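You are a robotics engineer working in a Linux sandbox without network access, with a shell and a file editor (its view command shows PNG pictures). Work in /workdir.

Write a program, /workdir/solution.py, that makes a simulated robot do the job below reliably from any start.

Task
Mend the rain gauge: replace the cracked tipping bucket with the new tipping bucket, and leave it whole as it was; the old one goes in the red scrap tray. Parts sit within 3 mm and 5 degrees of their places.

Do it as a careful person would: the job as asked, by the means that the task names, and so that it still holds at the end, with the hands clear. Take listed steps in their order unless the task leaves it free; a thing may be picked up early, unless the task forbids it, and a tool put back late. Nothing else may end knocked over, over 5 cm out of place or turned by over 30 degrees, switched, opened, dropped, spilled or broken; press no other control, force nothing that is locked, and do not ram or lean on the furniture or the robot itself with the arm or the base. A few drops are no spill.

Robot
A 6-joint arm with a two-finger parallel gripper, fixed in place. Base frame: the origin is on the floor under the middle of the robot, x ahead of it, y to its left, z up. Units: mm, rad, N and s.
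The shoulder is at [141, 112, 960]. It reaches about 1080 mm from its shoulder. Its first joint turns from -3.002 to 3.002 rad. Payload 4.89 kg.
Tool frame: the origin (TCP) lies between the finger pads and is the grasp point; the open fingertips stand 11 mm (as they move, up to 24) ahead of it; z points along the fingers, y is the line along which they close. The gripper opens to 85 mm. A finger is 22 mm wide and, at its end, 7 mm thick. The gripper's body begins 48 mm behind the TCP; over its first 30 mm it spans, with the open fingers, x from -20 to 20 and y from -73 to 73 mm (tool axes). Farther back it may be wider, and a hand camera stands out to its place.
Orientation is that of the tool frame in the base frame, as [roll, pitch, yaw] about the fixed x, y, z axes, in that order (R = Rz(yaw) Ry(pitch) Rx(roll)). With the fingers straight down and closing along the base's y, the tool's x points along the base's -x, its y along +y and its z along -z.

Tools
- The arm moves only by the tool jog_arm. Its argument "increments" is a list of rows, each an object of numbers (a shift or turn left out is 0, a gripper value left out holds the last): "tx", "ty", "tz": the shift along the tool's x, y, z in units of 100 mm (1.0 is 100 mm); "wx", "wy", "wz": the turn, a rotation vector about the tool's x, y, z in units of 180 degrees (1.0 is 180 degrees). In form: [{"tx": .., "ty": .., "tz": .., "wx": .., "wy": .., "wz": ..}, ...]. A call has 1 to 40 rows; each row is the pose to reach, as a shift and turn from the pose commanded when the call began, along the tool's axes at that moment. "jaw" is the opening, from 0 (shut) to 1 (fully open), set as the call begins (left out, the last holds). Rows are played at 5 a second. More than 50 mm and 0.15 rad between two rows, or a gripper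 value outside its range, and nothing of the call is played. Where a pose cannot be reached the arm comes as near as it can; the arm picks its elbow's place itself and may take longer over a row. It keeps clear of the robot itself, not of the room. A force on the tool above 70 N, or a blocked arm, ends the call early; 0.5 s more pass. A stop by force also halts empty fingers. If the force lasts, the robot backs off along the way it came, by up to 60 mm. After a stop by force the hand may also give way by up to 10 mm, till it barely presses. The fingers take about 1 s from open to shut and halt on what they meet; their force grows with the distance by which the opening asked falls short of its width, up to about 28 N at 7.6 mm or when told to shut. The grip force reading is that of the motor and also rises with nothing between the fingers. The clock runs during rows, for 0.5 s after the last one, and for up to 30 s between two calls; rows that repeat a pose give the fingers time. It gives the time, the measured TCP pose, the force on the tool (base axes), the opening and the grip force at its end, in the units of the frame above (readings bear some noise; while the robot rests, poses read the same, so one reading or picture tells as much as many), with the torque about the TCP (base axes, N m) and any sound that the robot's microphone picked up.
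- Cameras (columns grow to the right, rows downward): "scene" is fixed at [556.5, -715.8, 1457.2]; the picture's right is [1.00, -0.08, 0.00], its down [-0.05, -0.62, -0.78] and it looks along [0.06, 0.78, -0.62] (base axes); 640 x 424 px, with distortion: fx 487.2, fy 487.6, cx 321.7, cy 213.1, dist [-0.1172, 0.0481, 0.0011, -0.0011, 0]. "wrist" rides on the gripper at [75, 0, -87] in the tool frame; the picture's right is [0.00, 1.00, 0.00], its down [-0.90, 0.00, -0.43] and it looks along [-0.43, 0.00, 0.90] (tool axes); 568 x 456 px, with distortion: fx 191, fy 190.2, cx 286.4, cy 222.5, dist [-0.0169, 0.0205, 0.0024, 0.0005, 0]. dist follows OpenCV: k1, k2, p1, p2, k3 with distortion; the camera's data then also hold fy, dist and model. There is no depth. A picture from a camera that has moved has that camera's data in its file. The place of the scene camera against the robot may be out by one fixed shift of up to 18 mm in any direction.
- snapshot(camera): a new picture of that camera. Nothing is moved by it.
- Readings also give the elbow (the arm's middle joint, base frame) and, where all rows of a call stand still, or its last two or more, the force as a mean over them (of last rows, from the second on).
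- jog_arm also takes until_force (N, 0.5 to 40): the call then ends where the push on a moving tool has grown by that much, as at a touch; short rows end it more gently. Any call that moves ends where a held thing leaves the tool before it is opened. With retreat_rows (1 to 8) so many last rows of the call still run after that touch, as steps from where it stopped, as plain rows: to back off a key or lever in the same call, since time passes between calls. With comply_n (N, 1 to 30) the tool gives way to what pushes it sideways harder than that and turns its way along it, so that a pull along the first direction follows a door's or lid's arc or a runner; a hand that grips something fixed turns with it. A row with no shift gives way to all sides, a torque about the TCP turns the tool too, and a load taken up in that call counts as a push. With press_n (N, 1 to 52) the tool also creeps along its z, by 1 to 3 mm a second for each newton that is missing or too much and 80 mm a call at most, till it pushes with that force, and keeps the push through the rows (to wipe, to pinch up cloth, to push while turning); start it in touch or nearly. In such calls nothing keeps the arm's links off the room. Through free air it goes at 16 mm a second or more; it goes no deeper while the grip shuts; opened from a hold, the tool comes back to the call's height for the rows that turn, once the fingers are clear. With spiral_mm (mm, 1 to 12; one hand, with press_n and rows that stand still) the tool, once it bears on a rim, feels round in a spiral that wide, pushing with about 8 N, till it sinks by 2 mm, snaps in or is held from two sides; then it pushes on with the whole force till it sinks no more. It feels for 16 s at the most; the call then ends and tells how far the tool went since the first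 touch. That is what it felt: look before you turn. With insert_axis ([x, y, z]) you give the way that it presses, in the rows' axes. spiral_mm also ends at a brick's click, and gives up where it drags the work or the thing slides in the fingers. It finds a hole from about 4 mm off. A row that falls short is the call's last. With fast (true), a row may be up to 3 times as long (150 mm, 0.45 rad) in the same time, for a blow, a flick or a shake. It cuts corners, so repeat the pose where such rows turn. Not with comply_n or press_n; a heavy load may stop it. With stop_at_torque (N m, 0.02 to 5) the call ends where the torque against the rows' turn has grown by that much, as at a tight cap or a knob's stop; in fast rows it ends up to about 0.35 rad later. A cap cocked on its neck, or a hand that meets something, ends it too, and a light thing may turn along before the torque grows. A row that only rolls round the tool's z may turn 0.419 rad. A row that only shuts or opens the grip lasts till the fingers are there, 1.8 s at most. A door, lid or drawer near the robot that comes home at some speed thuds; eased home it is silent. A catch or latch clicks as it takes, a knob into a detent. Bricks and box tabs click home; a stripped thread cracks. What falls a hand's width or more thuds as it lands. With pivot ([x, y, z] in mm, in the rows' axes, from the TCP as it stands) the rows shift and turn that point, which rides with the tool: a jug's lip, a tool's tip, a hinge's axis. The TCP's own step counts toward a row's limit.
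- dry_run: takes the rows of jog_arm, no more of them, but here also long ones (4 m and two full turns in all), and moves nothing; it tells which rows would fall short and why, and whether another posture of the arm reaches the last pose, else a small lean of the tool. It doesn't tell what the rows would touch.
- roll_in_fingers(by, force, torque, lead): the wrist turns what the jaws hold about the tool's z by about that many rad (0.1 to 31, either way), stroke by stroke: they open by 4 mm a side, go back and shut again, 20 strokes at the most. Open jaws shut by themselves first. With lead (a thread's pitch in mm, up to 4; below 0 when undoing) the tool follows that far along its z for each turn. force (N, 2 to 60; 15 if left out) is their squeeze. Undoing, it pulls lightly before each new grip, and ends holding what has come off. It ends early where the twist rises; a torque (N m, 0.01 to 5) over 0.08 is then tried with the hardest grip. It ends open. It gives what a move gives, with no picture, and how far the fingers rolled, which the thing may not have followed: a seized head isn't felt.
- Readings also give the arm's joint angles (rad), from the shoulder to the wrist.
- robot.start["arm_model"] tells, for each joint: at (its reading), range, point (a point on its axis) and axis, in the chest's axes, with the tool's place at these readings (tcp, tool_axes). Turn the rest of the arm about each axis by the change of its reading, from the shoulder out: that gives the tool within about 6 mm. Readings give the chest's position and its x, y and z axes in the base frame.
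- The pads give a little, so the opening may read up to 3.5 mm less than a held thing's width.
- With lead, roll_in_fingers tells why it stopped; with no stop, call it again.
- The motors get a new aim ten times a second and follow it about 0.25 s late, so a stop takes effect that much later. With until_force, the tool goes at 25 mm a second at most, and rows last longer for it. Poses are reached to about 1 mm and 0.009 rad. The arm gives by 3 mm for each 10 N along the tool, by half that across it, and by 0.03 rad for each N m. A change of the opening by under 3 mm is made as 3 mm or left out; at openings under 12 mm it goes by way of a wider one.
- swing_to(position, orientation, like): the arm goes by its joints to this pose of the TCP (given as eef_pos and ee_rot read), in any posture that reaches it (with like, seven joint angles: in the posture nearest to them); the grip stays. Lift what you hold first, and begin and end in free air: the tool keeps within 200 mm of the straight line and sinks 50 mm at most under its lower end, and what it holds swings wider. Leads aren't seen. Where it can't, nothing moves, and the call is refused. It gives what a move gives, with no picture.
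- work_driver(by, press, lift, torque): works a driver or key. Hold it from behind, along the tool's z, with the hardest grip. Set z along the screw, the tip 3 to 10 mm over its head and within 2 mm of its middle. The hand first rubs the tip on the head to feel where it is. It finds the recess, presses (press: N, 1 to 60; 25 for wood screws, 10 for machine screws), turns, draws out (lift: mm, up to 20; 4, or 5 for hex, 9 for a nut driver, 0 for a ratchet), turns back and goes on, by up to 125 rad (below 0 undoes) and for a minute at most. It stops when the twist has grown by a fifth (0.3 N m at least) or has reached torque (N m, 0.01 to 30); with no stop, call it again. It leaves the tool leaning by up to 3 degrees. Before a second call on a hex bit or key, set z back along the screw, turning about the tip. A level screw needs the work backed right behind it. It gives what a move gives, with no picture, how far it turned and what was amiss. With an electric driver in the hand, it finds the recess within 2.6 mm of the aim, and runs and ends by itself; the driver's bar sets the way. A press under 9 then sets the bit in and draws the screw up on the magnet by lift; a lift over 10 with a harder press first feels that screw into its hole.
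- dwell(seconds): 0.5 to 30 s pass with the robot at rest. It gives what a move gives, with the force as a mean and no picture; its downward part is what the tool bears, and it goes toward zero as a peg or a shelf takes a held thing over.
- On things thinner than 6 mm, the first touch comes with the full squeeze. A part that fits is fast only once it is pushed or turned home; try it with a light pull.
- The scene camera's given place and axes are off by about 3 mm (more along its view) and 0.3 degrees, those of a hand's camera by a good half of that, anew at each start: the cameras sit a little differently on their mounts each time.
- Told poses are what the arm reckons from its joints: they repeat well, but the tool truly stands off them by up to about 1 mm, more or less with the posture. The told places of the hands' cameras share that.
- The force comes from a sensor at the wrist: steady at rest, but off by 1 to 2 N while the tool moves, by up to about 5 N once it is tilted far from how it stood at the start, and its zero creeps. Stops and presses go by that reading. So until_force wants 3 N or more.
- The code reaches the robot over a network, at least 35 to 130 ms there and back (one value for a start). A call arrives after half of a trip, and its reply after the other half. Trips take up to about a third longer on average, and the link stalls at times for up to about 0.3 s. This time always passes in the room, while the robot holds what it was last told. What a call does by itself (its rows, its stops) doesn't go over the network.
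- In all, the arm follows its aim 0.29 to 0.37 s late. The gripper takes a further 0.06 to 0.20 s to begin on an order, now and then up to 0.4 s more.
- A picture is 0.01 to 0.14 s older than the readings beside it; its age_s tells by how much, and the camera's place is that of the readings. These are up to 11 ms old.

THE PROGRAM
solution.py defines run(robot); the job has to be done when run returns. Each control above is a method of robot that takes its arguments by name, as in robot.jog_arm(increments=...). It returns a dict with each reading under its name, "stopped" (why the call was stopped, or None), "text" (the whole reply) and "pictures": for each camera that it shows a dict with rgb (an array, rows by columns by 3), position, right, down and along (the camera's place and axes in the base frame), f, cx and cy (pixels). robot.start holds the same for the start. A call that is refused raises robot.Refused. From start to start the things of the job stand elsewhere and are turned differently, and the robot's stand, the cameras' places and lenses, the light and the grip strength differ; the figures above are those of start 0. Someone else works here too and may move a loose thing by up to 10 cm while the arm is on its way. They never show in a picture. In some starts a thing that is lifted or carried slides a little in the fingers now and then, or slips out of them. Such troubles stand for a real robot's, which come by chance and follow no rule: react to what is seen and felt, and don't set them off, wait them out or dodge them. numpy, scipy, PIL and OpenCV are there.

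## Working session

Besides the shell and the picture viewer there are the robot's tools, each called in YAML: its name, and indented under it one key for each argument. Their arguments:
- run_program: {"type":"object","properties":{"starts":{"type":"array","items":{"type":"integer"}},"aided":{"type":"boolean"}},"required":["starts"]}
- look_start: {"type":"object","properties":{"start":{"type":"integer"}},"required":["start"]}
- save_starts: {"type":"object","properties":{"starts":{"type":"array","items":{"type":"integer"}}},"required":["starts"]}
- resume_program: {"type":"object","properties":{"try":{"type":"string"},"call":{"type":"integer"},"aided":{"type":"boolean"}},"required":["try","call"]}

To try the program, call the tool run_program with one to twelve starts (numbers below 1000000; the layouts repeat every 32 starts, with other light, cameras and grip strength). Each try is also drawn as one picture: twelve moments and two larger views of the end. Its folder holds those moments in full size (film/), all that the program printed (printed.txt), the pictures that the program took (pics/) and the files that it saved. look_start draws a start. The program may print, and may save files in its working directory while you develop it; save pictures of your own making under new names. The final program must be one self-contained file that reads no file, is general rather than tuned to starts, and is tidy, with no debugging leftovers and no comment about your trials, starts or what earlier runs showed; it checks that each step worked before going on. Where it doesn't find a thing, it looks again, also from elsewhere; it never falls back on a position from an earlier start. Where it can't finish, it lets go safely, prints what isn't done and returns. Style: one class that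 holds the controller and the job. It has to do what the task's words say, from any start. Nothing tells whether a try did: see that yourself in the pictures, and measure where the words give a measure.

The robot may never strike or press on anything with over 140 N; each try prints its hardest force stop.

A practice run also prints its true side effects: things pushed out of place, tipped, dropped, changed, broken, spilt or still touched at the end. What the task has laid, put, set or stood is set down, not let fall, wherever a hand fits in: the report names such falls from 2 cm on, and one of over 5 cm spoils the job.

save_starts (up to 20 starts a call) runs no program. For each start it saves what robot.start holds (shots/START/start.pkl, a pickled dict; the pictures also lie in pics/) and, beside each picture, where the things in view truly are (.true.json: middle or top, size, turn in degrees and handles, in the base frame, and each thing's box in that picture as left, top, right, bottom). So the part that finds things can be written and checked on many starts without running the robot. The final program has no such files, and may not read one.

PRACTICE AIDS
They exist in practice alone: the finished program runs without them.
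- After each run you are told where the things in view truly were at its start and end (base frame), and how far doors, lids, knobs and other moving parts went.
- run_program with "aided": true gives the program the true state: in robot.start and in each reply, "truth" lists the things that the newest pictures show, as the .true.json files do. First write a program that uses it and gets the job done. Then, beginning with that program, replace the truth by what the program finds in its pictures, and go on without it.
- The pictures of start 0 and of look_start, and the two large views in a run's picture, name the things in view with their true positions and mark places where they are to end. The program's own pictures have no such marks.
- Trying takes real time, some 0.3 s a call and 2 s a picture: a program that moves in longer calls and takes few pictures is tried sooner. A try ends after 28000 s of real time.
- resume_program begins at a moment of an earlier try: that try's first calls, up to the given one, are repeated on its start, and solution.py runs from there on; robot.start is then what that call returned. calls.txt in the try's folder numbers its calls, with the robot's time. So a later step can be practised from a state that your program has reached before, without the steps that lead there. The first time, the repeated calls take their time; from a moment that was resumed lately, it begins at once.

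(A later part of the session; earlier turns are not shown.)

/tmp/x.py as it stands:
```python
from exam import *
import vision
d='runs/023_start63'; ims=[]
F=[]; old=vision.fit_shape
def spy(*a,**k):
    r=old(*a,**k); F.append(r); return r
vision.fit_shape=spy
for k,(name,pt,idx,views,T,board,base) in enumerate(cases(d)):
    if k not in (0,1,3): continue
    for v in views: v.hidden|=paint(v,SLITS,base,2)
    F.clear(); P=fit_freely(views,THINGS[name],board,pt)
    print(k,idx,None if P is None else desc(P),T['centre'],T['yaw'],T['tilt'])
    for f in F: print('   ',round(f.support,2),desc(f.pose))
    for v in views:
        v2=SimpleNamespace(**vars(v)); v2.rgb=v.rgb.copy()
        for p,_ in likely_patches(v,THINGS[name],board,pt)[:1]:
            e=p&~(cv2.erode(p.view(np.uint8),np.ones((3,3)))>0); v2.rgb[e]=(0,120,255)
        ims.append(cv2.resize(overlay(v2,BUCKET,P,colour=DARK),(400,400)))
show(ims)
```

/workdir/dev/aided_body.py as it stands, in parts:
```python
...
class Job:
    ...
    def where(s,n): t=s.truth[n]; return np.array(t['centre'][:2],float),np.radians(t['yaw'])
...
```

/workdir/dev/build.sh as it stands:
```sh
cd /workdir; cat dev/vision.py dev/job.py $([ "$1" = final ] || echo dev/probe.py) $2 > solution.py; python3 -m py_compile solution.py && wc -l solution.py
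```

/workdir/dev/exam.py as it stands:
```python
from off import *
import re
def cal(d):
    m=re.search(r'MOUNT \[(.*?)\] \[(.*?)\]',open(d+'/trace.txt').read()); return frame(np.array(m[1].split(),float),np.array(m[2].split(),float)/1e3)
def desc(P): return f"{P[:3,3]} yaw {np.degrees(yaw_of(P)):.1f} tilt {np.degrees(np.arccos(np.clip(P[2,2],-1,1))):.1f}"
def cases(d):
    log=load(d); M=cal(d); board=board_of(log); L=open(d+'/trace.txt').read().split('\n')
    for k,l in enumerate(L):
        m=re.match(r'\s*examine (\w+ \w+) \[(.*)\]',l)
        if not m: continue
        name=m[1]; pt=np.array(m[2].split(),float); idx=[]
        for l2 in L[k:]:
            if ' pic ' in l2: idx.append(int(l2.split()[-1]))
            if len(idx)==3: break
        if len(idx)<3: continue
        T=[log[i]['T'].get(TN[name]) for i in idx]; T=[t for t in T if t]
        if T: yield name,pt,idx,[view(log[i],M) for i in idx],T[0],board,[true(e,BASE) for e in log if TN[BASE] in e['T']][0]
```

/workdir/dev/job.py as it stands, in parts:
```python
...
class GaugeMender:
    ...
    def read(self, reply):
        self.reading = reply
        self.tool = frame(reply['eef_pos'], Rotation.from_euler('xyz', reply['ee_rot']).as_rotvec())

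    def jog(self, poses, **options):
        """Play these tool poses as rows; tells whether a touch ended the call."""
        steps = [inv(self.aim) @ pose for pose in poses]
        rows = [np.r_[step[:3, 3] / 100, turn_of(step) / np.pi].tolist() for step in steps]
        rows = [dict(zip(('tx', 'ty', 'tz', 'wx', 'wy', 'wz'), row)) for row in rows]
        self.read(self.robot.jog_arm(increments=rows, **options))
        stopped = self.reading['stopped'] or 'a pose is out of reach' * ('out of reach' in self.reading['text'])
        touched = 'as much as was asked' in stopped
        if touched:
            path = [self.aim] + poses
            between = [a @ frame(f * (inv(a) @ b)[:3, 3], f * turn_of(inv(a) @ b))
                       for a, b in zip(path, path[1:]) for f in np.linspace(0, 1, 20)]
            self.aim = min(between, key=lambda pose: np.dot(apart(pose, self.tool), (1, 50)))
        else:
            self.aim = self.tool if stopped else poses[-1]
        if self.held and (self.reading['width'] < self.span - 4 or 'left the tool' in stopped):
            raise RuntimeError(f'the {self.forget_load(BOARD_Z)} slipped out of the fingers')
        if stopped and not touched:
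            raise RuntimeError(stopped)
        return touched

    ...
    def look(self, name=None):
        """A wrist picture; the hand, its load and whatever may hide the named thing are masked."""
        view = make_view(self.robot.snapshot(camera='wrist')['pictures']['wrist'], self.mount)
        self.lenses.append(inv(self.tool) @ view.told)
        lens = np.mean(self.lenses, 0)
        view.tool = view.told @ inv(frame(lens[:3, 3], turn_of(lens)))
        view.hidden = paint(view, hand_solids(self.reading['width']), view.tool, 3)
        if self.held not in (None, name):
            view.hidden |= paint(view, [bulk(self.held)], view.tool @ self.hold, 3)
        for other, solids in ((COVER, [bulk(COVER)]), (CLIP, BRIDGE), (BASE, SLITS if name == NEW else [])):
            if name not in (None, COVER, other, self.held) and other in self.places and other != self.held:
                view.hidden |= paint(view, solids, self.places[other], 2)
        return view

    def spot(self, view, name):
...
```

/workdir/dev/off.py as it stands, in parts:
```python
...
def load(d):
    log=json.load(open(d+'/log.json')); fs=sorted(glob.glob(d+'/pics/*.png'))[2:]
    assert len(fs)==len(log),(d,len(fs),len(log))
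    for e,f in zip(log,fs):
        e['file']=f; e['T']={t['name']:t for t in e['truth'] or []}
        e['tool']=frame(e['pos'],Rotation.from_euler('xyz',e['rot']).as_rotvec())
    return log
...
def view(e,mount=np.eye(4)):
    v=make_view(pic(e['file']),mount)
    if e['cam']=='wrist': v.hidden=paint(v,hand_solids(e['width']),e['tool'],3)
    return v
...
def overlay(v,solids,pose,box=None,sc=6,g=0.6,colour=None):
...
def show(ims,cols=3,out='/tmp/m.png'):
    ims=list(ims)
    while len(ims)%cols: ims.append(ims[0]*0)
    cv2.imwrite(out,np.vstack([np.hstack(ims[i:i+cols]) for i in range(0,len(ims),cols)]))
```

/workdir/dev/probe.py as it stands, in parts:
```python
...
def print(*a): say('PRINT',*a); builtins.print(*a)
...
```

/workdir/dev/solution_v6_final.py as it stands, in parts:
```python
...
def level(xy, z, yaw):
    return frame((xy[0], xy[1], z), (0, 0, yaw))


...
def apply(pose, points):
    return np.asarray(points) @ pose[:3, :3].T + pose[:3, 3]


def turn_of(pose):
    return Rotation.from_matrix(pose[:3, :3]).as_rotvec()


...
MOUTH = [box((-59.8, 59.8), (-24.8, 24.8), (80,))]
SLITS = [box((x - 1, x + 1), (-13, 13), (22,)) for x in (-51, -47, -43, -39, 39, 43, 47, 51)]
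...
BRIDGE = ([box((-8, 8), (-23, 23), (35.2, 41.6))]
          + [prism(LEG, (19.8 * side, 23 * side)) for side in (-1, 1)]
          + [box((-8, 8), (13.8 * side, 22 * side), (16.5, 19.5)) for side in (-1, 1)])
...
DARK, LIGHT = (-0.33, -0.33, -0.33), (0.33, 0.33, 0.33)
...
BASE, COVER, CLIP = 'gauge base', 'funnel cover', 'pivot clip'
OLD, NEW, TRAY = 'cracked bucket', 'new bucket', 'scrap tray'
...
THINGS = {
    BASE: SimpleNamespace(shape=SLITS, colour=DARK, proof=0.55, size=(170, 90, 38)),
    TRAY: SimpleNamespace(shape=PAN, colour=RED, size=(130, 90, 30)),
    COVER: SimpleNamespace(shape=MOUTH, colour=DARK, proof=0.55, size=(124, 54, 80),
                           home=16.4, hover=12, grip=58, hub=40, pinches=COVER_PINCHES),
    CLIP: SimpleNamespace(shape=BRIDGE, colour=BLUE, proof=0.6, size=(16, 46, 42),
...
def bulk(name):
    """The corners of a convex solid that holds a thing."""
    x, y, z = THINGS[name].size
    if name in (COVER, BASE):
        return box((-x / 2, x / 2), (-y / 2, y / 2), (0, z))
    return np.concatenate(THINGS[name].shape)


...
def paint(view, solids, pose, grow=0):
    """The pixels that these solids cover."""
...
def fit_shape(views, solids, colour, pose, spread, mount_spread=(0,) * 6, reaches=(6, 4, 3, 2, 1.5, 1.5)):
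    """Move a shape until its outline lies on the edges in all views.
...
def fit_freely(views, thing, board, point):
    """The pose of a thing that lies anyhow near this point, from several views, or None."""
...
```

View /tmp/m.png

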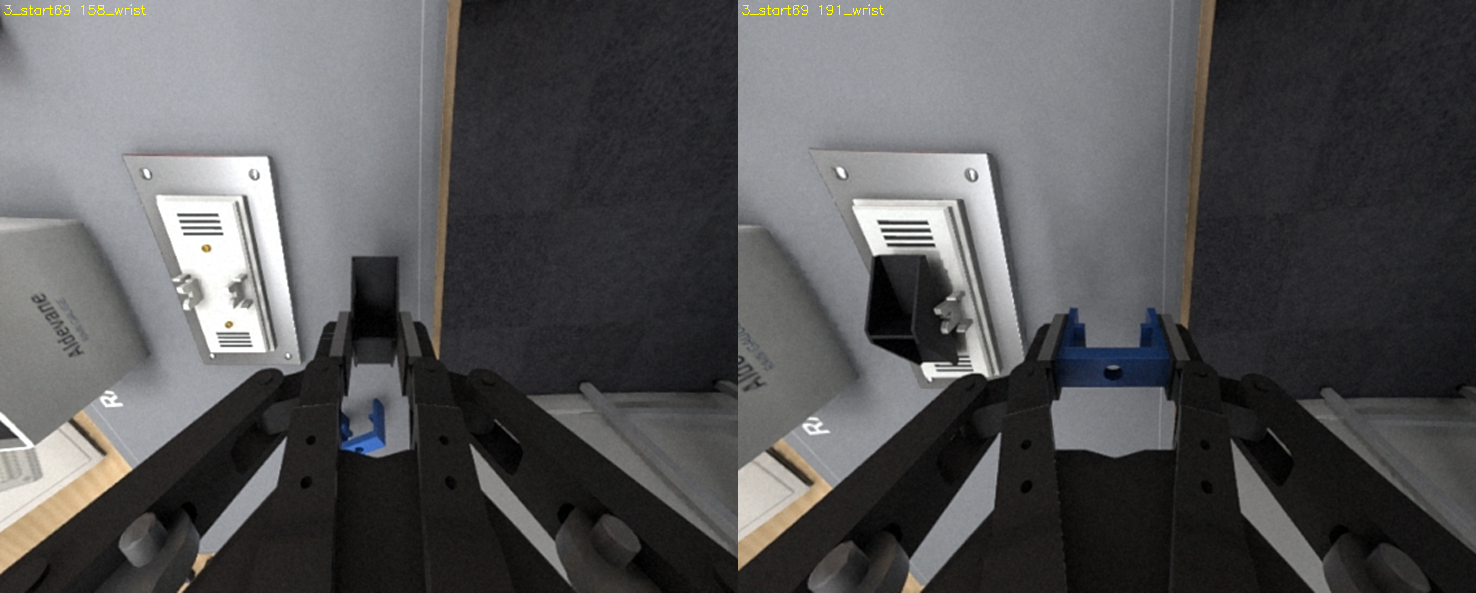

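```bash
cd /workdir; sed -i 's/if k not in (0,1,3): continue/if T["tilt"]!=7 or abs(pt[0]-745)>20 or len(ims)>=9: continue/' /tmp/x.py; PYTHONPATH=$PYTHONPATH:dev python3 /tmp/x.py
```

```text
3 [36, 37, 38] [ 731.23 -471.22  763.86] yaw 44.7 tilt 6.6 [730.0, -473.0, 774.0] 44.0 7
    0.32 [ 734.68 -467.47  765.23] yaw 45.4 tilt 43.5
    0.5 [ 733.19 -469.28  784.84] yaw 45.7 tilt 157.4
    0.41 [ 733.94 -468.46  780.27] yaw -135.3 tilt 163.9
    0.05 [ 739.74 -469.85  769.81] yaw -133.6 tilt 53.3
    0.38 [ 733.06 -468.91  777.02] yaw 43.5 tilt 163.1
    0.38 [ 735.09 -468.31  765.32] yaw -136.5 tilt 7.9
    0.25 [ 735.1  -461.44  770.21] yaw 32.0 tilt 55.6
    0.39 [ 741.42 -458.9   783.12] yaw 51.0 tilt 145.6
    0.28 [ 737.19 -471.    778.07] yaw -134.4 tilt 146.9
    0.87 [ 731.23 -471.22  763.86] yaw 44.7 tilt 6.6
    0.41 [ 742.95 -461.8   782.47] yaw -139.9 tilt 154.0
    0.24 [ 731.23 -465.48  777.63] yaw 41.0 tilt 131.6
4 [40, 41, 42] [ 738.03 -476.81  764.04] yaw -118.2 tilt 7.3 [739.0, -478.0, 774.0] 61.0 7
    0.67 [ 737.87 -476.74  764.29] yaw 61.9 tilt 8.2
    0.68 [ 737.98 -476.8   764.15] yaw -118.0 tilt 7.6
    0.35 [ 738.39 -477.48  772.29] yaw 60.2 tilt 165.1
    0.72 [ 738.03 -476.81  764.04] yaw -118.2 tilt 7.3
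    0.37 [ 738.54 -478.31  773.83] yaw -119.2 tilt 171.1
    0.4 [ 740.26 -478.33  767.34] yaw -121.2 tilt 27.5
    0.71 [ 737.49 -476.57  764.05] yaw 62.0 tilt 13.0
    0.4 [ 735.41 -476.96  774.31] yaw 60.6 tilt 141.3
    0.24 [ 740.89 -475.71  775.33] yaw -118.4 tilt 162.8
    0.66 [ 737.88 -476.75  764.26] yaw 62.0 tilt 8.3
    0.33 [ 737.23 -477.16  770.3 ] yaw 61.2 tilt 163.8
    0.71 [ 737.88 -476.74  764.16] yaw 61.8 tilt 8.0
6 [48, 49, 50] [ 729.52 -475.8   784.44] yaw 60.7 tilt 153.7 [728.0, -480.0, 773.0] 60.0 7
    0.5 [ 729.52 -475.8   784.44] yaw 60.7 tilt 153.7
    0.21 [ 732.46 -471.23  772.23] yaw 54.4 tilt 50.3
    0.2 [ 728.09 -467.46  770.54] yaw 32.4 tilt 68.3
    0.27 [ 730.61 -472.26  787.88] yaw -125.7 tilt 145.7
    0.4 [ 733.58 -466.56  783.4 ] yaw 65.1 tilt 146.8
    0.22 [ 733.67 -471.46  772.57] yaw -120.5 tilt 54.1
    0.3 [ 740.61 -474.24  775.42] yaw -177.0 tilt 90.5
    0.21 [ 730.85 -474.    781.05] yaw -119.6 tilt 163.3
    0.22 [ 740.11 -473.16  769.09] yaw -95.3 tilt 79.4
    0.18 [ 740.45 -473.48  781.93] yaw -119.5 tilt 125.0
    0.28 [ 740.47 -479.09  779.99] yaw -118.8 tilt 105.2
    0.1 [ 726.36 -469.89  765.45] yaw 55.9 tilt 54.0
```

View /tmp/m.png

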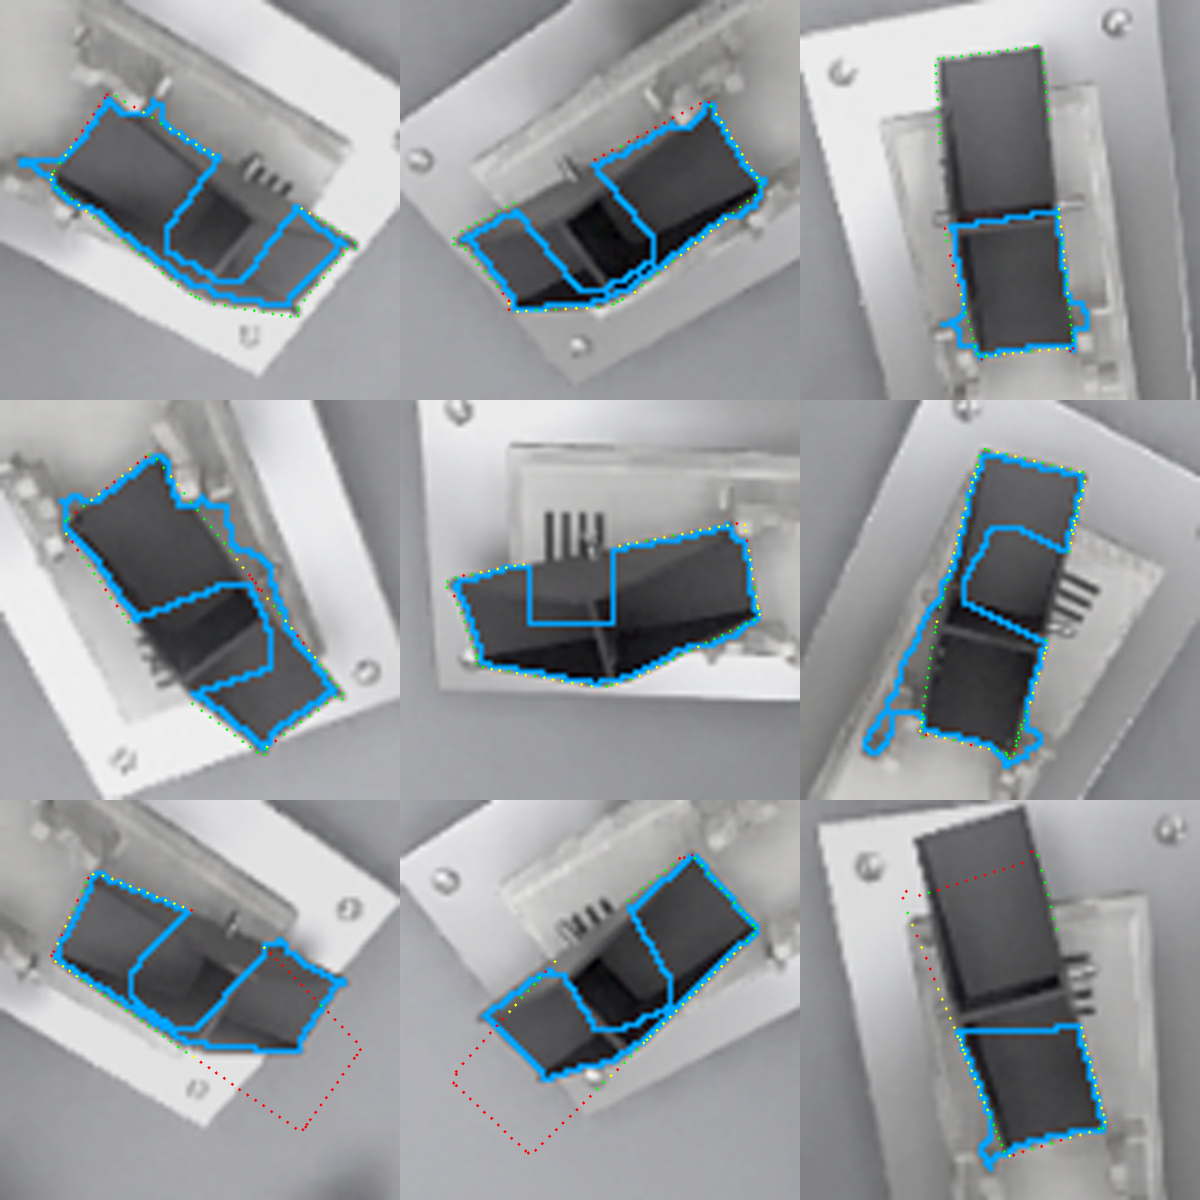

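```bash
cd /workdir; cat > /tmp/x.py <<'E'
from exam import *
from multiprocessing import Pool
def bad(P,T,name):
    if P is None: return 'none'
    c=apply(P,bulk(name)); c=(c.min(0)+c.max(0))/2
    t=np.degrees(np.arccos(np.clip(P[2,2],-1,1)))
    return f"{'ok ' if norm(c-T['centre'])<6 and abs(t-T['tilt'])<10 else 'BAD'} {norm(c-T['centre']):.1f} {t-T['tilt']:.0f}"
def job(d):
    out=[]
    try: cs=list(cases(d))
    except Exception as e: return []
    for name,pt,idx,views,T,board,base in cs:
        if name!=NEW or norm(np.array(T['centre'][:2])-pt[:2])>60: continue
        if norm(base[:2,3]-pt[:2])>110: continue
        r=[]
        for mode in (0,5,7):
            vs=[SimpleNamespace(**vars(v)) for v in views]
            for v in vs:
                m=paint(v,SLITS,base,2)
                if mode==0: v.hidden=v.hidden|m
                else: v.rgb=np.where(m[...,None],cv2.morphologyEx(v.rgb,cv2.MORPH_CLOSE,np.ones((mode,mode))),v.rgb)
            r.append(bad(fit_freely(vs,THINGS[name],board,pt),T,name))
        out.append(f"{d} {idx} t{T['tilt']} {r}")
    return out
if __name__=='__main__':
    with Pool(2) as p:
        for o in p.imap(job,sorted(glob.glob('runs/01[4-9]_*')+glob.glob('runs/02[0-3]_*'))):
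            for l in o: print(l,flush=True)
E
OMP_NUM_THREADS=1 PYTHONPATH=$PYTHONPATH:dev timeout 570 python3 /tmp/x.py
```

```text
runs/020_start46 [25, 26, 27] t37 ['ok  5.4 -1', 'ok  5.4 -0', 'ok  5.4 -1']
runs/020_start46 [29, 30, 31] t37 ['ok  5.7 -1', 'ok  5.6 -1', 'ok  5.6 -1']
runs/020_start46 [33, 34, 35] t37 ['ok  5.5 -1', 'ok  5.5 -1', 'ok  5.5 -1']
runs/020_start46 [37, 38, 39] t37 ['ok  5.5 -2', 'ok  5.4 -1', 'ok  5.4 -1']
runs/020_start46 [41, 42, 43] t37 ['ok  5.6 -0', 'ok  5.6 -1', 'ok  5.6 -0']
runs/020_start46 [45, 46, 47] t37 ['ok  5.7 -1', 'ok  5.7 -0', 'ok  5.7 -1']
runs/020_start51 [27, 28, 29] t149 ['BAD 10.1 0', 'BAD 10.1 0', 'BAD 10.1 0']
runs/020_start51 [31, 32, 33] t149 ['BAD 9.9 0', 'BAD 9.9 0', 'BAD 9.9 0']
runs/020_start51 [35, 36, 37] t149 ['BAD 10.1 0', 'BAD 10.1 0', 'BAD 10.1 0']
runs/020_start52 [25, 26, 27] t37 ['ok  1.7 -1', 'ok  1.6 -2', 'ok  1.6 -1']
runs/020_start55 [25, 26, 27] t21 ['BAD 6.5 -1', 'BAD 6.5 -1', 'BAD 6.5 -1']
runs/022_start46 [25, 26, 27] t32 ['ok  3.3 -3', 'ok  3.3 -1', 'ok  3.3 -2']
runs/022_start56 [31, 32, 33] t36 ['ok  4.0 -0', 'ok  3.9 -1', 'ok  3.9 -1']
runs/022_start56 [35, 36, 37] t34 ['ok  4.2 0', 'ok  4.1 -1', 'ok  4.1 -1']
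runs/022_start57 [31, 32, 33] t7 ['ok  2.3 -1', 'ok  2.3 -1', 'ok  2.3 -1']
runs/022_start57 [35, 36, 37] t7 ['ok  2.2 -0', 'ok  2.2 0', 'ok  2.3 -0']
runs/023_start63 [36, 37, 38] t7 ['ok  2.0 -0', 'ok  2.1 -0', 'ok  2.1 -0']
runs/023_start63 [40, 41, 42] t7 ['ok  1.4 0', 'ok  1.9 4', 'ok  1.9 4']
runs/023_start63 [48, 49, 50] t7 ['BAD 9.1 147', 'ok  1.7 -0', 'ok  1.7 -0']
runs/023_start65 [31, 32, 33] t21 ['ok  2.9 -2', 'ok  2.9 -2', 'ok  2.9 -2']
runs/023_start66 [25, 26, 27] t107 ['BAD 9.7 -0', 'BAD 9.7 -0', 'BAD 9.7 -0']
runs/023_start69 [25, 26, 27] t7 ['ok  2.0 -0', 'ok  2.0 -0', 'ok  1.9 -1']
runs/023_start70 [61, 62, 63] t180 ['ok  0.6 -0', 'ok  0.6 -0', 'ok  0.6 -0']
runs/023_start70 [65, 66, 67] t180 ['ok  0.6 0', 'ok  0.6 0', 'ok  0.6 0']
runs/023_start70 [69, 70, 71] t135 ['BAD 9.8 0', 'BAD 9.8 0', 'BAD 9.8 0']
```

```bash
cd /workdir; python3 - <<'E'
j=open('dev/job.py').read()
def rep(s,a,b):
    assert s.count(a)==1,(a,s.count(a)); return s.replace(a,b)
j=rep(j,"""        for other, solids in ((COVER, [bulk(COVER)]), (CLIP, BRIDGE), (BASE, SLITS if name == NEW else [])):
            if name not in (None, COVER, other, self.held) and other in self.places and other != self.held:
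                view.hidden |= paint(view, solids, self.places[other], 2)
        return view
""","""        for other, solids in ((COVER, [bulk(COVER)]), (CLIP, BRIDGE)):
            if name not in (None, COVER, other, self.held) and other in self.places and other != self.held:
                view.hidden |= paint(view, solids, self.places[other], 2)
        if name == NEW != self.held:
            # The drain slits are as black as the bucket, but thin enough to be wiped out.
            slits = paint(view, SLITS, self.places[BASE], 2)
            view.rgb[slits] = cv2.morphologyEx(view.rgb, cv2.MORPH_CLOSE, np.ones((7, 7)))[slits]
        return view
""")
open('dev/job.py','w').write(j)
E
for f in $(grep -l 'slipped out' runs/*/printed.txt); do echo $f $(grep -h 'slipped out' $f | sed 's/Trouble: the //; s/ slipped out of the fingers//' | tr '\n' ' '); done; cat dev/sum.py; sh dev/build.sh
```

```text
runs/015_start0/printed.txt pivot clip.
runs/017_start39/printed.txt pivot clip.
runs/019_start49/printed.txt cracked bucket.
runs/019_start52/printed.txt cracked bucket.
runs/020_start45/printed.txt funnel cover.
runs/020_start53/printed.txt funnel cover.
runs/022_start45/printed.txt funnel cover. funnel cover.
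runs/022_start47/printed.txt funnel cover.
runs/022_start49/printed.txt funnel cover.
runs/022_start51/printed.txt new bucket.
runs/023_start62/printed.txt funnel cover.
runs/023_start63/printed.txt new bucket.
runs/023_start73/printed.txt funnel cover. pivot clip.
runs/024_start102/printed.txt funnel cover.
runs/024_start103/printed.txt pivot clip.
import sys,re,glob
for d in sorted(glob.glob('runs/'+sys.argv[1]+'*')):
    L=open(d+'/trace.txt').read().split('\n'); out=[]; fits=[]; step=''; na=0
    for i,l in enumerate(L):
        s=l.strip()
        if s.startswith('fit'): fits.append(float(s.split()[1])); continue
        if s.startswith('HOLD'):
            m=re.match(r'HOLD (\w)\w* (\w+) \[(.*?)\] \[(.*?)\]',s); p=list(map(float,m[3].split())); r=list(map(float,m[4].split()))
            out.append(f"{m[1]}{p[0]:+.1f},{p[2]:.1f},{r[1]:+.1f}({max(fits):.2f}{'*' if len(fits)>1 else ''})")
        if s.startswith('SPOT') and fits and max(fits)<0.8: out.append(f"[{s.split()[2]} {max(fits):.2f}]")
        if s.startswith('PRESSED'): out.append('P'+re.sub(r'\s+',' ',s.split(None,3)[3])+'\n    ')
        if s.startswith('PRINT T'): out.append('!!'+s[15:])
        if s.startswith('align'):
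            n=0
            while L[i+1+n].startswith(l[:len(l)-len(s)]+'  '): n+=1
            out.append(f'A{n}')
        if s.startswith('put_in new'): out.append('\n    ')
        if not s.startswith('#'): fits=[]
    print(d[5:],' '.join(out).rstrip())
1222 solution.py
```

run_program:
  starts: [202,203,204,205,206,207,208,209,210,211,212,213]
  aided: true

```text
start 202: the program ran to its end; ended at 281 s after 163 calls; force stops 0; side effects: none; picture: runs/025_start202/film.png
truly, at the start (base frame, mm): rain gauge base middle [823.0, -430.0, 757.0], turned -140.0 degrees; new tipping bucket middle [667.0, -404.0, 749.0], turned 95.0 degrees; funnel cover middle [823.0, -430.0, 794.0], turned -140.0 degrees; scrap top [615.0, -588.0, 742.0], turned 180.0 degrees; logger switch middle [140.0, -777.0, 815.0], slid to 0.0 (shut 0.0, open 22.0); red plug middle [372.0, -613.0, 736.0], turned -90.0 degrees; blue plug middle [400.0, -574.0, 736.0], turned -90.0 degrees; green plug middle [370.0, -691.0, 735.0], turned -90.0 degrees; yellow plug middle [400.0, -652.0, 736.0], turned -90.0 degrees
truly, at the end (base frame, mm): rain gauge base middle [823.0, -430.0, 757.0], turned -140.0 degrees; funnel cover middle [823.0, -430.0, 794.0], turned -140.0 degrees; cracked tipping bucket middle [617.0, -588.0, 753.0], turned -180.0 degrees; scrap top [615.0, -588.0, 742.0], turned -180.0 degrees; grey kit board middle [875.0, -498.0, 734.0], turned -180.0 degrees; red scrap tray middle [615.0, -588.0, 753.0], turned -180.0 degrees; leaflet middle [800.0, -823.0, 863.0], turned -180.0 degrees
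truly, parts that move: logger switch slides from 0 (shut) to 22 (open) mm: 0 at the start, 0 to 0 on the way, 0 at the end
The rain gauge is mended.

start 203: the program ran to its end; ended at 289 s after 163 calls; force stops 0; side effects: none; picture: runs/025_start203/film.png
truly, at the start (base frame, mm): rain gauge base middle [776.0, -411.0, 757.0], turned 159.0 degrees; new tipping bucket middle [567.0, -399.0, 749.0], turned -60.0 degrees; funnel cover middle [776.0, -411.0, 794.0], turned 159.0 degrees; scrap top [556.0, -535.0, 742.0], turned -180.0 degrees; blue plug middle [350.0, -524.0, 736.0], turned -90.0 degrees; red plug middle [322.0, -563.0, 736.0], turned -90.0 degrees
truly, at the end (base frame, mm): rain gauge base middle [776.0, -411.0, 757.0], turned 159.0 degrees; funnel cover middle [776.0, -411.0, 794.0], turned 159.0 degrees; cracked tipping bucket middle [556.0, -535.0, 753.0], turned -180.0 degrees; scrap top [556.0, -535.0, 742.0], turned -180.0 degrees; grey kit board middle [816.0, -444.0, 734.0], turned -180.0 degrees; red scrap tray middle [556.0, -535.0, 753.0], turned -180.0 degrees; leaflet middle [873.0, -747.0, 863.0], turned -179.0 degrees
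The rain gauge is mended.

start 204: the program ran to its end; ended at 351 s after 204 calls; force stops 0; side effects: none; picture: runs/025_start204/film.png
truly, at the start (base frame, mm): rain gauge base middle [627.0, -470.0, 757.0], turned -179.0 degrees; new tipping bucket middle [487.0, -456.0, 749.0], turned -122.0 degrees; funnel cover middle [627.0, -470.0, 794.0], turned -179.0 degrees; scrap top [514.0, -618.0, 742.0], turned -22.0 degrees; blue plug middle [200.0, -624.0, 736.0], turned -90.0 degrees; red plug middle [172.0, -663.0, 736.0], turned -90.0 degrees; red scrap tray middle [514.0, -618.0, 753.0], turned -22.0 degrees; yellow plug middle [200.0, -702.0, 736.0], turned -90.0 degrees
truly, at the end (base frame, mm): rain gauge base middle [627.0, -470.0, 757.0], turned -179.0 degrees; funnel cover middle [627.0, -470.0, 794.0], turned -179.0 degrees; cracked tipping bucket middle [515.0, -619.0, 753.0], turned 156.0 degrees; scrap top [514.0, -618.0, 742.0], turned -22.0 degrees; grey kit board middle [675.0, -548.0, 734.0], turned -180.0 degrees; red scrap tray middle [514.0, -618.0, 753.0], turned -22.0 degrees; leaflet middle [644.0, -866.0, 863.0], turned 174.0 degrees
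Trouble: the funnel cover slipped out of the fingers.
The rain gauge is mended.

start 205: the program ran to its end; ended at 287 s after 166 calls; force stops 0; side effects: none; picture: runs/025_start205/film.png
truly, at the start (base frame, mm): rain gauge base middle [739.0, -413.0, 757.0], turned 170.0 degrees; new tipping bucket middle [499.0, -355.0, 749.0], turned 85.0 degrees; funnel cover middle [739.0, -413.0, 794.0], turned 170.0 degrees; scrap top [560.0, -511.0, 742.0], turned -3.0 degrees
truly, at the end (base frame, mm): rain gauge base middle [739.0, -413.0, 757.0], turned 170.0 degrees; funnel cover middle [739.0, -413.0, 794.0], turned 170.0 degrees; cracked tipping bucket middle [560.0, -510.0, 753.0], turned 180.0 degrees; scrap top [560.0, -511.0, 742.0], turned -3.0 degrees; grey kit board middle [725.0, -448.0, 734.0], turned 180.0 degrees; red scrap tray middle [560.0, -511.0, 753.0], turned -3.0 degrees; leaflet middle [668.0, -759.0, 863.0], turned 175.0 degrees
The rain gauge is mended.

start 206: the program ran to its end; ended at 282 s after 166 calls; force stops 0; side effects: none; picture: runs/025_start206/film.png
truly, at the start (base frame, mm): rain gauge base middle [490.0, 748.0, 757.0], turned -76.0 degrees; new tipping bucket middle [320.0, 646.0, 749.0], turned -89.0 degrees; funnel cover middle [490.0, 748.0, 794.0], turned -76.0 degrees; scrap top [488.0, 515.0, 742.0], turned -90.0 degrees
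truly, at the end (base frame, mm): rain gauge base middle [490.0, 748.0, 757.0], turned -76.0 degrees; funnel cover middle [490.0, 748.0, 794.0], turned -76.0 degrees; cracked tipping bucket middle [488.0, 516.0, 753.0], turned -90.0 degrees; scrap top [488.0, 515.0, 742.0], turned -90.0 degrees; grey kit board middle [398.0, 775.0, 734.0], turned -90.0 degrees; leaflet middle [716.0, 739.0, 863.0], turned -87.0 degrees; red scrap tray middle [488.0, 515.0, 753.0], turned -90.0 degrees
The rain gauge is mended.

start 207: the program ran to its end; ended at 488 s after 240 calls; force stops 0; side effects: none; picture: runs/025_start207/film.png
truly, at the start (base frame, mm): rain gauge base middle [755.0, -567.0, 757.0], turned -134.0 degrees; new tipping bucket middle [599.0, -463.0, 749.0], turned -74.0 degrees; funnel cover middle [755.0, -567.0, 794.0], turned -134.0 degrees; scrap top [504.0, -586.0, 742.0], turned 180.0 degrees
truly, at the end (base frame, mm): rain gauge base middle [756.0, -567.0, 757.0], turned -134.0 degrees; funnel cover middle [756.0, -567.0, 794.0], turned -134.0 degrees; cracked tipping bucket middle [505.0, -586.0, 753.0], turned 0.0 degrees; scrap top [504.0, -586.0, 742.0], turned 180.0 degrees; grey kit board middle [764.0, -496.0, 734.0], turned 180.0 degrees; leaflet middle [682.0, -804.0, 863.0], turned 178.0 degrees; red scrap tray middle [504.0, -586.0, 753.0], turned 180.0 degrees
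Trouble: the pivot clip slipped out of the fingers.
The rain gauge is mended.

start 208: the program ran to its end; ended at 335 s after 181 calls; force stops 0; side effects: none; picture: runs/025_start208/film.png
truly, at the start (base frame, mm): rain gauge base middle [457.0, 783.0, 757.0], turned -122.0 degrees; new tipping bucket middle [317.0, 565.0, 749.0], turned 98.0 degrees; funnel cover middle [457.0, 783.0, 794.0], turned -122.0 degrees; scrap top [488.0, 565.0, 742.0], turned -90.0 degrees
truly, at the end (base frame, mm): rain gauge base middle [457.0, 783.0, 757.0], turned -122.0 degrees; funnel cover middle [457.0, 783.0, 794.0], turned -122.0 degrees; cracked tipping bucket middle [488.0, 566.0, 753.0], turned -90.0 degrees; scrap top [488.0, 565.0, 742.0], turned -90.0 degrees; grey kit board middle [398.0, 825.0, 734.0], turned -90.0 degrees; leaflet middle [720.0, 843.0, 863.0], turned -90.0 degrees; red scrap tray middle [488.0, 565.0, 753.0], turned -90.0 degrees
Trouble: the views of the gauge disagree.
Trouble: the views of the gauge disagree.
The rain gauge is mended.

start 209: the program ran to its end; ended at 405 s after 212 calls; force stops 0; side effects: none; picture: runs/025_start209/film.png
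truly, at the start (base frame, mm): rain gauge base middle [319.0, 737.0, 757.0], turned -64.0 degrees; new tipping bucket middle [476.0, 696.0, 749.0], turned 84.0 degrees; funnel cover middle [319.0, 737.0, 794.0], turned -64.0 degrees; scrap top [321.0, 536.0, 742.0], turned 141.0 degrees; red scrap tray middle [321.0, 536.0, 753.0], turned 141.0 degrees
truly, at the end (base frame, mm): rain gauge base middle [319.0, 737.0, 757.0], turned -64.0 degrees; funnel cover middle [319.0, 737.0, 794.0], turned -64.0 degrees; cracked tipping bucket middle [321.0, 537.0, 753.0], turned -42.0 degrees; scrap top [321.0, 536.0, 742.0], turned 141.0 degrees; grey kit board middle [395.0, 715.0, 734.0], turned -91.0 degrees; red scrap tray middle [321.0, 536.0, 753.0], turned 141.0 degrees; leaflet middle [710.0, 658.0, 863.0], turned -94.0 degrees
Trouble: the new bucket is no longer where it was.
The rain gauge is mended.

start 210: the program ran to its end; ended at 376 s after 189 calls; force stops 0; side effects: none; picture: runs/025_start210/film.png
truly, at the start (base frame, mm): rain gauge base middle [318.0, 799.0, 757.0], turned -123.0 degrees; new tipping bucket middle [486.0, 774.0, 749.0], turned 116.0 degrees; funnel cover middle [318.0, 799.0, 794.0], turned -123.0 degrees; scrap top [339.0, 616.0, 742.0], turned 158.0 degrees; red scrap tray middle [339.0, 616.0, 753.0], turned 158.0 degrees; blue plug middle [474.0, 350.0, 736.0], turned 0.0 degrees; red plug middle [513.0, 322.0, 736.0], turned 0.0 degrees; yellow plug middle [552.0, 350.0, 736.0], turned 0.0 degrees
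truly, at the end (base frame, mm): rain gauge base middle [318.0, 799.0, 757.0], turned -123.0 degrees; funnel cover middle [318.0, 799.0, 794.0], turned -123.0 degrees; cracked tipping bucket middle [340.0, 615.0, 753.0], turned 156.0 degrees; scrap top [339.0, 616.0, 742.0], turned 158.0 degrees; grey kit board middle [398.0, 825.0, 734.0], turned -90.0 degrees; red scrap tray middle [339.0, 616.0, 753.0], turned 158.0 degrees; leaflet middle [719.0, 813.0, 863.0], turned -95.0 degrees
The rain gauge is mended.

start 211: the program ran to its end; ended at 297 s after 167 calls; force stops 0; side effects: none; picture: runs/025_start211/film.png
truly, at the start (base frame, mm): rain gauge base middle [470.0, 799.0, 757.0], turned -131.0 degrees; new tipping bucket middle [468.0, 628.0, 749.0], turned 150.0 degrees; funnel cover middle [470.0, 799.0, 794.0], turned -131.0 degrees; scrap top [424.0, 460.0, 742.0], turned -107.0 degrees; red scrap tray middle [424.0, 460.0, 753.0], turned -107.0 degrees; blue plug middle [474.0, 250.0, 736.0], turned 0.0 degrees
truly, at the end (base frame, mm): rain gauge base middle [470.0, 799.0, 757.0], turned -131.0 degrees; funnel cover middle [470.0, 799.0, 794.0], turned -131.0 degrees; cracked tipping bucket middle [425.0, 461.0, 753.0], turned -108.0 degrees; scrap top [424.0, 460.0, 742.0], turned -107.0 degrees; grey kit board middle [398.0, 725.0, 734.0], turned -90.0 degrees; leaflet middle [714.0, 702.0, 863.0], turned -90.0 degrees; red scrap tray middle [424.0, 460.0, 753.0], turned -107.0 degrees; thumb nut middle [568.0, 1170.0, 737.0], turned -90.0 degrees; shield roof middle [495.0, 1198.0, 738.0], turned -90.0 degrees
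The rain gauge is mended.

start 212: the program ran to its end; ended at 276 s after 166 calls; force stops 0; side effects: none; picture: runs/025_start212/film.png
truly, at the start (base frame, mm): rain gauge base middle [810.0, -397.0, 757.0], turned 162.0 degrees; new tipping bucket middle [572.0, -342.0, 749.0], turned 96.0 degrees; funnel cover middle [810.0, -397.0, 794.0], turned 162.0 degrees; scrap top [712.0, -553.0, 742.0], turned 109.0 degrees; blue plug middle [350.0, -524.0, 736.0], turned -90.0 degrees
truly, at the end (base frame, mm): rain gauge base middle [810.0, -397.0, 757.0], turned 162.0 degrees; funnel cover middle [810.0, -397.0, 794.0], turned 162.0 degrees; cracked tipping bucket middle [711.0, -554.0, 753.0], turned 108.0 degrees; scrap top [712.0, -553.0, 742.0], turned 109.0 degrees; grey kit board middle [801.0, -454.0, 734.0], turned 179.0 degrees; red scrap tray middle [712.0, -553.0, 753.0], turned 109.0 degrees; leaflet middle [793.0, -758.0, 863.0], turned -180.0 degrees
The rain gauge is mended.

start 213: the program ran to its end; ended at 287 s after 165 calls; force stops 0; side effects: none; picture: runs/025_start213/film.png
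truly, at the start (base frame, mm): rain gauge base middle [360.0, 825.0, 757.0], turned -44.0 degrees; new tipping bucket middle [263.0, 611.0, 749.0], turned -105.0 degrees; funnel cover middle [360.0, 825.0, 794.0], turned -44.0 degrees; scrap top [384.0, 521.0, 742.0], turned 28.0 degrees; red scrap tray middle [384.0, 521.0, 753.0], turned 28.0 degrees
truly, at the end (base frame, mm): rain gauge base middle [360.0, 825.0, 757.0], turned -44.0 degrees; funnel cover middle [360.0, 825.0, 794.0], turned -44.0 degrees; cracked tipping bucket middle [385.0, 522.0, 753.0], turned -150.0 degrees; scrap top [384.0, 521.0, 742.0], turned 28.0 degrees; grey kit board middle [394.0, 772.0, 734.0], turned -90.0 degrees; red scrap tray middle [384.0, 521.0, 753.0], turned 28.0 degrees; leaflet middle [722.0, 763.0, 863.0], turned -96.0 degrees
The rain gauge is mended.
```

```bash
cd /workdir; head -60 runs/025_start208/trace.txt | cut -c1-190
```

```text
survey
  #1 t=15.9 <383.5,641.6,1019.8 y-116.7 t0.3v> e=[-0.02 -0.58 -0.2 ] F=[0.4, 0.7, -1.0] w=85.2 g=0.0  
  #2 pic 0
    fit 1.00 <456.4,784.3,754.4 y-122.1 t0.0>
    fit 0.63 <461.8,792.9,754.4 y-122.0 t0.0>
  SPOT funnel cover <456.4,784.3,754.4 y-122.1 t0.0> TRUE [457.0, 783.0, 794.0] z[754.0, 834.0] y-122.0 t0
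  calibrate view
    #3 t=21.6 <456.2,785.2,880.2 y147.9 t0.3v> e=[-0.23  0.94  0.2 ] F=[0.1, 0.3, -0.5] w=85.2 g=0.0  
    #4 pic 1
    #5 t=25.8 <456.6,784.8,880.4 y-122.1 t0.1v> e=[0.17 0.54 0.4 ] F=[0.6, 0.4, -0.5] w=85.2 g=0.0  
    #6 pic 2
      fit 0.33 <455.8,784.7,754.4 y-122.1 t0.0>
PRINT Trouble: the views of the gauge disagree.
recover
  #7 t=27.1 <456.6,784.8,880.5 y-122.2 t0.1v> e=[0.17 0.54 0.5 ] F=[0.8, 0.5, -0.1] w=85.2 g=0.1  
survey
  #8 t=42.4 <383.1,642.4,1019.9 y-116.8 t0.1v> e=[-0.42  0.22 -0.1 ] F=[0.6, 0.4, 0.2] w=85.2 g=0.1  
  #9 pic 3
    fit 1.00 <456.3,784.0,754.4 y-122.2 t0.0>
    fit 0.59 <461.8,792.8,754.4 y-122.0 t0.0>
  SPOT funnel cover <456.3,784.0,754.4 y-122.2 t0.0> TRUE [457.0, 783.0, 794.0] z[754.0, 834.0] y-122.0 t0
  calibrate view
    #10 t=48.2 <455.6,784.6,879.7 y148.1 t0.1v> e=[-0.71  0.59 -0.3 ] F=[0.2, 0.5, 0.2] w=85.2 g=0.1  
    #11 pic 4
    #12 t=52.4 <456.6,784.3,880.2 y-122.2 t0.1v> e=[0.29 0.29 0.2 ] F=[1.6, 0.8, 0.0] w=85.2 g=0.0  
    #13 pic 5
      fit 0.37 <455.9,784.7,754.4 y-122.1 t0.0>
PRINT Trouble: the views of the gauge disagree.
recover
  #14 t=53.7 <456.7,784.3,880.2 y-122.3 t0.1v> e=[0.39 0.29 0.2 ] F=[1.5, 1.2, -0.3] w=85.2 g=0.1  
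survey
  #15 t=70.5 <384.1,642.1,1019.7 y-116.6 t0.2v> e=[ 0.58 -0.08 -0.3 ] F=[0.1, 1.1, -0.4] w=85.2 g=0.1  
  #16 pic 6
    fit 1.00 <455.9,783.9,754.4 y-122.2 t0.0>
    fit 0.59 <461.6,793.0,754.4 y-122.1 t0.0>
  SPOT funnel cover <455.9,783.9,754.4 y-122.2 t0.0> TRUE [457.0, 783.0, 794.0] z[754.0, 834.0] y-122.0 t0
  calibrate view
    #17 t=75.9 <455.7,784.0,879.9 y147.6 t0.2v> e=[-0.24  0.11 -0.1 ] F=[-0.7, 0.4, 0.2] w=85.2 g=0.0  
    #18 pic 7
    #19 t=80.1 <455.8,784.0,880.2 y-122.2 t0.1v> e=[-0.14  0.11  0.2 ] F=[-0.3, 1.0, -0.1] w=85.2 g=0.0  
    #20 pic 8
      fit 0.61 <456.0,784.6,754.4 y-122.1 t0.0>
    #21 t=84.2 <456.1,784.3,822.6 y-122.3 t0.1v> e=[ 0.14 -0.33  0.2 ] F=[0.2, 0.4, 0.1] w=85.2 g=0.0  
    GAP 0.2
    #22 pic 9
      fit 0.95 <456.0,784.7,754.4 y-121.9 t0.0>
  MOUNT [-2.12  0.4  -1.89] [-0.05  3.85 -2.08] <456.0,784.7,754.4 y-121.9 t0.0> TRUE [457.0, 783.0, 794.0] z[754.0, 834.0] y-122.0 t0 board <395.9,827.9,738.0 y90.0 t0.0>
  SPOT scrap tray <489.2,566.3,738.0 y90.0 t0.0> TRUE [488.0, 565.0, 753.0] z[738.0, 768.0] y-90.0 t0
    fit 1.00 <316.3,566.5,738.0 y98.1 t0.0>
    fit 1.00 <316.3,566.5,738.0 y98.1 t0.0>
  SPOT new bucket <316.3,566.5,738.0 y98.1 t0.0> TRUE [317.0, 565.0, 749.0] z[738.0, 761.0] y98.0 t0
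take_off funnel cover
  pick funnel cover
    find funnel cover
      #23 t=86.1 <456.1,784.2,870.0 y-122.3 t0.1v> e=[ 0.1  -0.33  0.  ] F=[0.0, 0.9, -0.4] w=85.2 g=0.0  
      #24 t=87.2 <456.1,784.2,869.8 y-121.8 t0.1v> e=[ 0.12 -0.52 -0.2 ] F=[0.2, 0.5, -0.9] w=85.2 g=0.1  
      #25 pic 10
        fit 0.99 <456.0,784.9,754.4 y-121.9 t0.0>
        fit 0.99 <456.0,784.9,754.4 y-121.9 t0.0>
      SPOT funnel cover <456.0,784.9,754.4 y-121.9 t0.0> TRUE [457.0, 783.0, 794.0] z[754.0, 834.0] y-122.0 t0
```

```bash
cd /workdir; grep -B22 -A14 'no longer' runs/025_start209/trace.txt | cut -c1-190; echo ======; grep -E 'SPOT new|search|EXAM|examine' runs/025_start209/trace.txt | cut -c1-190; echo ======; grep -E 'SPOT new|SPOT scrap|search|EXAM|examine' runs/025_start210/trace.txt | cut -c1-190
```

```text
  SPOT cracked bucket <319.7,538.3,738.0 y138.2 t0.0> TRUE [321.0, 537.0, 753.0] z[742.0, 765.0] y-42.0 t0
  find scrap tray
    #87 t=188.7 <320.9,536.8,870.1 y-41.9 t0.1v> e=[-0.08 -0.32  0.1 ] F=[-0.2, -0.2, -0.4] w=85.2 g=0.1  
    #88 pic 28
    SPOT scrap tray <321.3,536.0,738.0 y138.0 t0.0> TRUE [321.0, 536.0, 753.0] z[738.0, 768.0] y141.0 t0
put_in new bucket pivot clip
  pick new bucket
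    find new bucket
      #89 t=191.8 <476.1,696.0,869.7 y-96.1 t0.2v> e=[ 0.11 -0.06 -0.3 ] F=[-0.4, -0.2, 0.2] w=85.2 g=0.0  
      #90 pic 29
        fit 0.91 <476.1,696.4,738.0 y84.3 t0.0>
        fit 0.91 <476.1,696.4,738.0 y84.3 t0.0>
        fit 0.91 <476.1,696.4,738.0 y-95.7 t0.0>
      SPOT new bucket <476.1,696.4,738.0 y84.3 t0.0> TRUE [476.0, 696.0, 749.0] z[738.0, 761.0] y84.0 t0
    #91 t=194.0 <476.1,696.0,869.8 y-96.0 t0.3v> e=[ 0.08 -0.05 -0.11] F=[-0.1, -0.2, 0.1] w=44.1 g=0.1  
    #92 t=200.0 <476.1,696.2,773.8 y-96.0 t0.3v> e=[-0.02 -0.24  0.3 ] F=[-0.1, -0.2, 0.1] w=44.1 g=0.0  
    GAP 0.3
    #93 pic 30
      fit 0.95 <521.6,668.4,738.0 y84.6 t0.0>
      fit 0.95 <521.6,668.4,738.0 y84.6 t0.0>
      fit 0.00 <476.1,696.4,738.0 y-95.7 t0.0>
    SPOT new bucket <521.6,668.4,738.0 y84.6 t0.0> TRUE [521.0, 669.0, 749.0] z[738.0, 761.0] y84.0 t0
PRINT Trouble: the new bucket is no longer where it was.
recover
  #94 t=201.6 <476.1,696.2,773.9 y-96.0 t0.3v> e=[-0.02 -0.17  0.31] F=[-0.4, -0.2, 0.2] w=44.1 g=0.1  
  #95 t=203.5 <476.0,696.4,870.0 y-96.0 t0.3v> e=[-0.12  0.03  0.  ] F=[0.0, 0.0, -0.1] w=44.1 g=0.1  
  search new bucket
    #96 t=205.2 <521.6,668.6,950.3 y-95.5 t0.3v> e=[0.01 0.22 0.3 ] F=[-0.2, 0.3, -0.3] w=44.1 g=0.0  
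    #97 t=207.0 <521.5,668.7,950.2 y-95.5 t0.3v> e=[-0.09  0.25  0.11] F=[-0.1, 0.5, -0.2] w=85.2 g=0.0  
    #98 pic 31
    examine new bucket [517.74 652.89 750.7 ]
      #99 t=213.4 <517.8,652.8,870.2 y110.4 t0.0v> e=[ 0.06 -0.09  0.2 ] F=[0.2, 0.5, -0.1] w=85.2 g=0.2  
      #100 pic 32
      #101 t=218.4 <517.4,652.7,869.5 y-134.7 t0.1v> e=[-0.34 -0.19 -0.5 ] F=[0.0, 0.3, 0.2] w=85.2 g=0.1  
      #102 pic 33
      #103 t=223.4 <517.3,652.9,869.6 y-20.5 t0.2v> e=[-0.44  0.01 -0.4 ] F=[0.0, -0.1, 0.0] w=85.2 g=0.0  
      #104 pic 34
======
  SPOT new bucket None TRUE [476.0, 696.0, 749.0] z[738.0, 761.0] y84.0 t0
  search new bucket
    examine new bucket [272.97 709.69 750.7 ]
    EXAMINED new bucket False None TRUE [476.0, 696.0, 749.0] z[738.0, 761.0] y84.0 t0
    examine new bucket [473.69 694.74 750.7 ]
    EXAMINED new bucket True <476.0,696.1,738.0 y-96.0 t0.0> TRUE [476.0, 696.0, 749.0] z[738.0, 761.0] y84.0 t0
      SPOT new bucket <476.1,696.4,738.0 y84.3 t0.0> TRUE [476.0, 696.0, 749.0] z[738.0, 761.0] y84.0 t0
    SPOT new bucket <521.6,668.4,738.0 y84.6 t0.0> TRUE [521.0, 669.0, 749.0] z[738.0, 761.0] y84.0 t0
  search new bucket
    examine new bucket [517.74 652.89 750.7 ]
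    EXAMINED new bucket True <521.3,668.2,738.0 y-95.7 t0.0> TRUE [521.0, 669.0, 749.0] z[738.0, 761.0] y84.0 t0
      SPOT new bucket <521.4,668.9,738.0 y-95.6 t0.0> TRUE [521.0, 669.0, 749.0] z[738.0, 761.0] y84.0 t0
    SPOT new bucket <521.6,668.5,738.0 y84.8 t0.0> TRUE [521.0, 669.0, 749.0] z[738.0, 761.0] y84.0 t0
======
  SPOT scrap tray <337.9,615.5,738.0 y156.0 t0.0> TRUE [339.0, 616.0, 753.0] z[738.0, 768.0] y158.0 t0
  SPOT new bucket None TRUE [486.0, 774.0, 749.0] z[738.0, 761.0] y116.0 t0
  search new bucket
    examine new bucket [255.24 789.21 750.7 ]
    EXAMINED new bucket False None TRUE [486.0, 774.0, 749.0] z[738.0, 761.0] y116.0 t0
    examine new bucket [265.77 725.86 750.7 ]
    EXAMINED new bucket False None TRUE [486.0, 774.0, 749.0] z[738.0, 761.0] y116.0 t0
    examine new bucket [299.47 655.75 750.7 ]
    EXAMINED new bucket False None TRUE [486.0, 774.0, 749.0] z[738.0, 761.0] y116.0 t0
    examine new bucket [481.82 773.22 750.7 ]
    EXAMINED new bucket True <485.4,773.2,738.0 y-64.0 t0.0> TRUE [486.0, 774.0, 749.0] z[738.0, 761.0] y116.0 t0
    SPOT scrap tray <338.9,613.8,738.0 y156.0 t0.0> TRUE [339.0, 616.0, 753.0] z[738.0, 768.0] y158.0 t0
    SPOT scrap tray <338.1,614.6,738.0 y156.0 t0.0> TRUE [339.0, 616.0, 753.0] z[738.0, 768.0] y158.0 t0
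      SPOT new bucket <485.5,773.5,738.0 y115.7 t0.0> TRUE [486.0, 774.0, 749.0] z[738.0, 761.0] y116.0 t0
    SPOT new bucket <485.5,773.5,738.0 y115.7 t0.0> TRUE [486.0, 774.0, 749.0] z[738.0, 761.0] y116.0 t0
```

```bash
cd /workdir; cat > /tmp/x.py <<'E'
from exam import *
d='runs/025_start208'; log=load(d); M=cal(d)
P=level((456.4,784.3),754.4,np.radians(-122.1))
views=[view(log[i]) for i in (0,1,2)]
f=fit_shape(views,MOUTH,DARK,P,(5,5,0,0,0,0.05),(2.5,)*3+(0.003,)*3,(8,6,4,3,2,1.5,1.5))
print(f.support,desc(f.pose),f.mount[:3,3],turn_of(f.mount)*1e3, M[:3,3],turn_of(M)*1e3)
ims=[overlay(view(log[i],f.mount),MOUTH,f.pose,colour=DARK) for i in (0,1,2)]
P=level((456.0,784.7),754.4,np.radians(-121.9))
ims+=[overlay(view(log[i],M),MOUTH,P,colour=DARK) for i in (0,1,2)]
show([cv2.resize(i,(520,520)) for i in ims])
E
PYTHONPATH=$PYTHONPATH:dev python3 /tmp/x.py
```

```text
0.32894736842105265 [455.79 784.73 754.4 ] yaw -122.1 tilt 0.0 [-1.5   0.4  -1.83] [ 1.56  0.31 -0.41] [-2.12  0.4  -1.89] [-0.05  3.85 -2.08]
```

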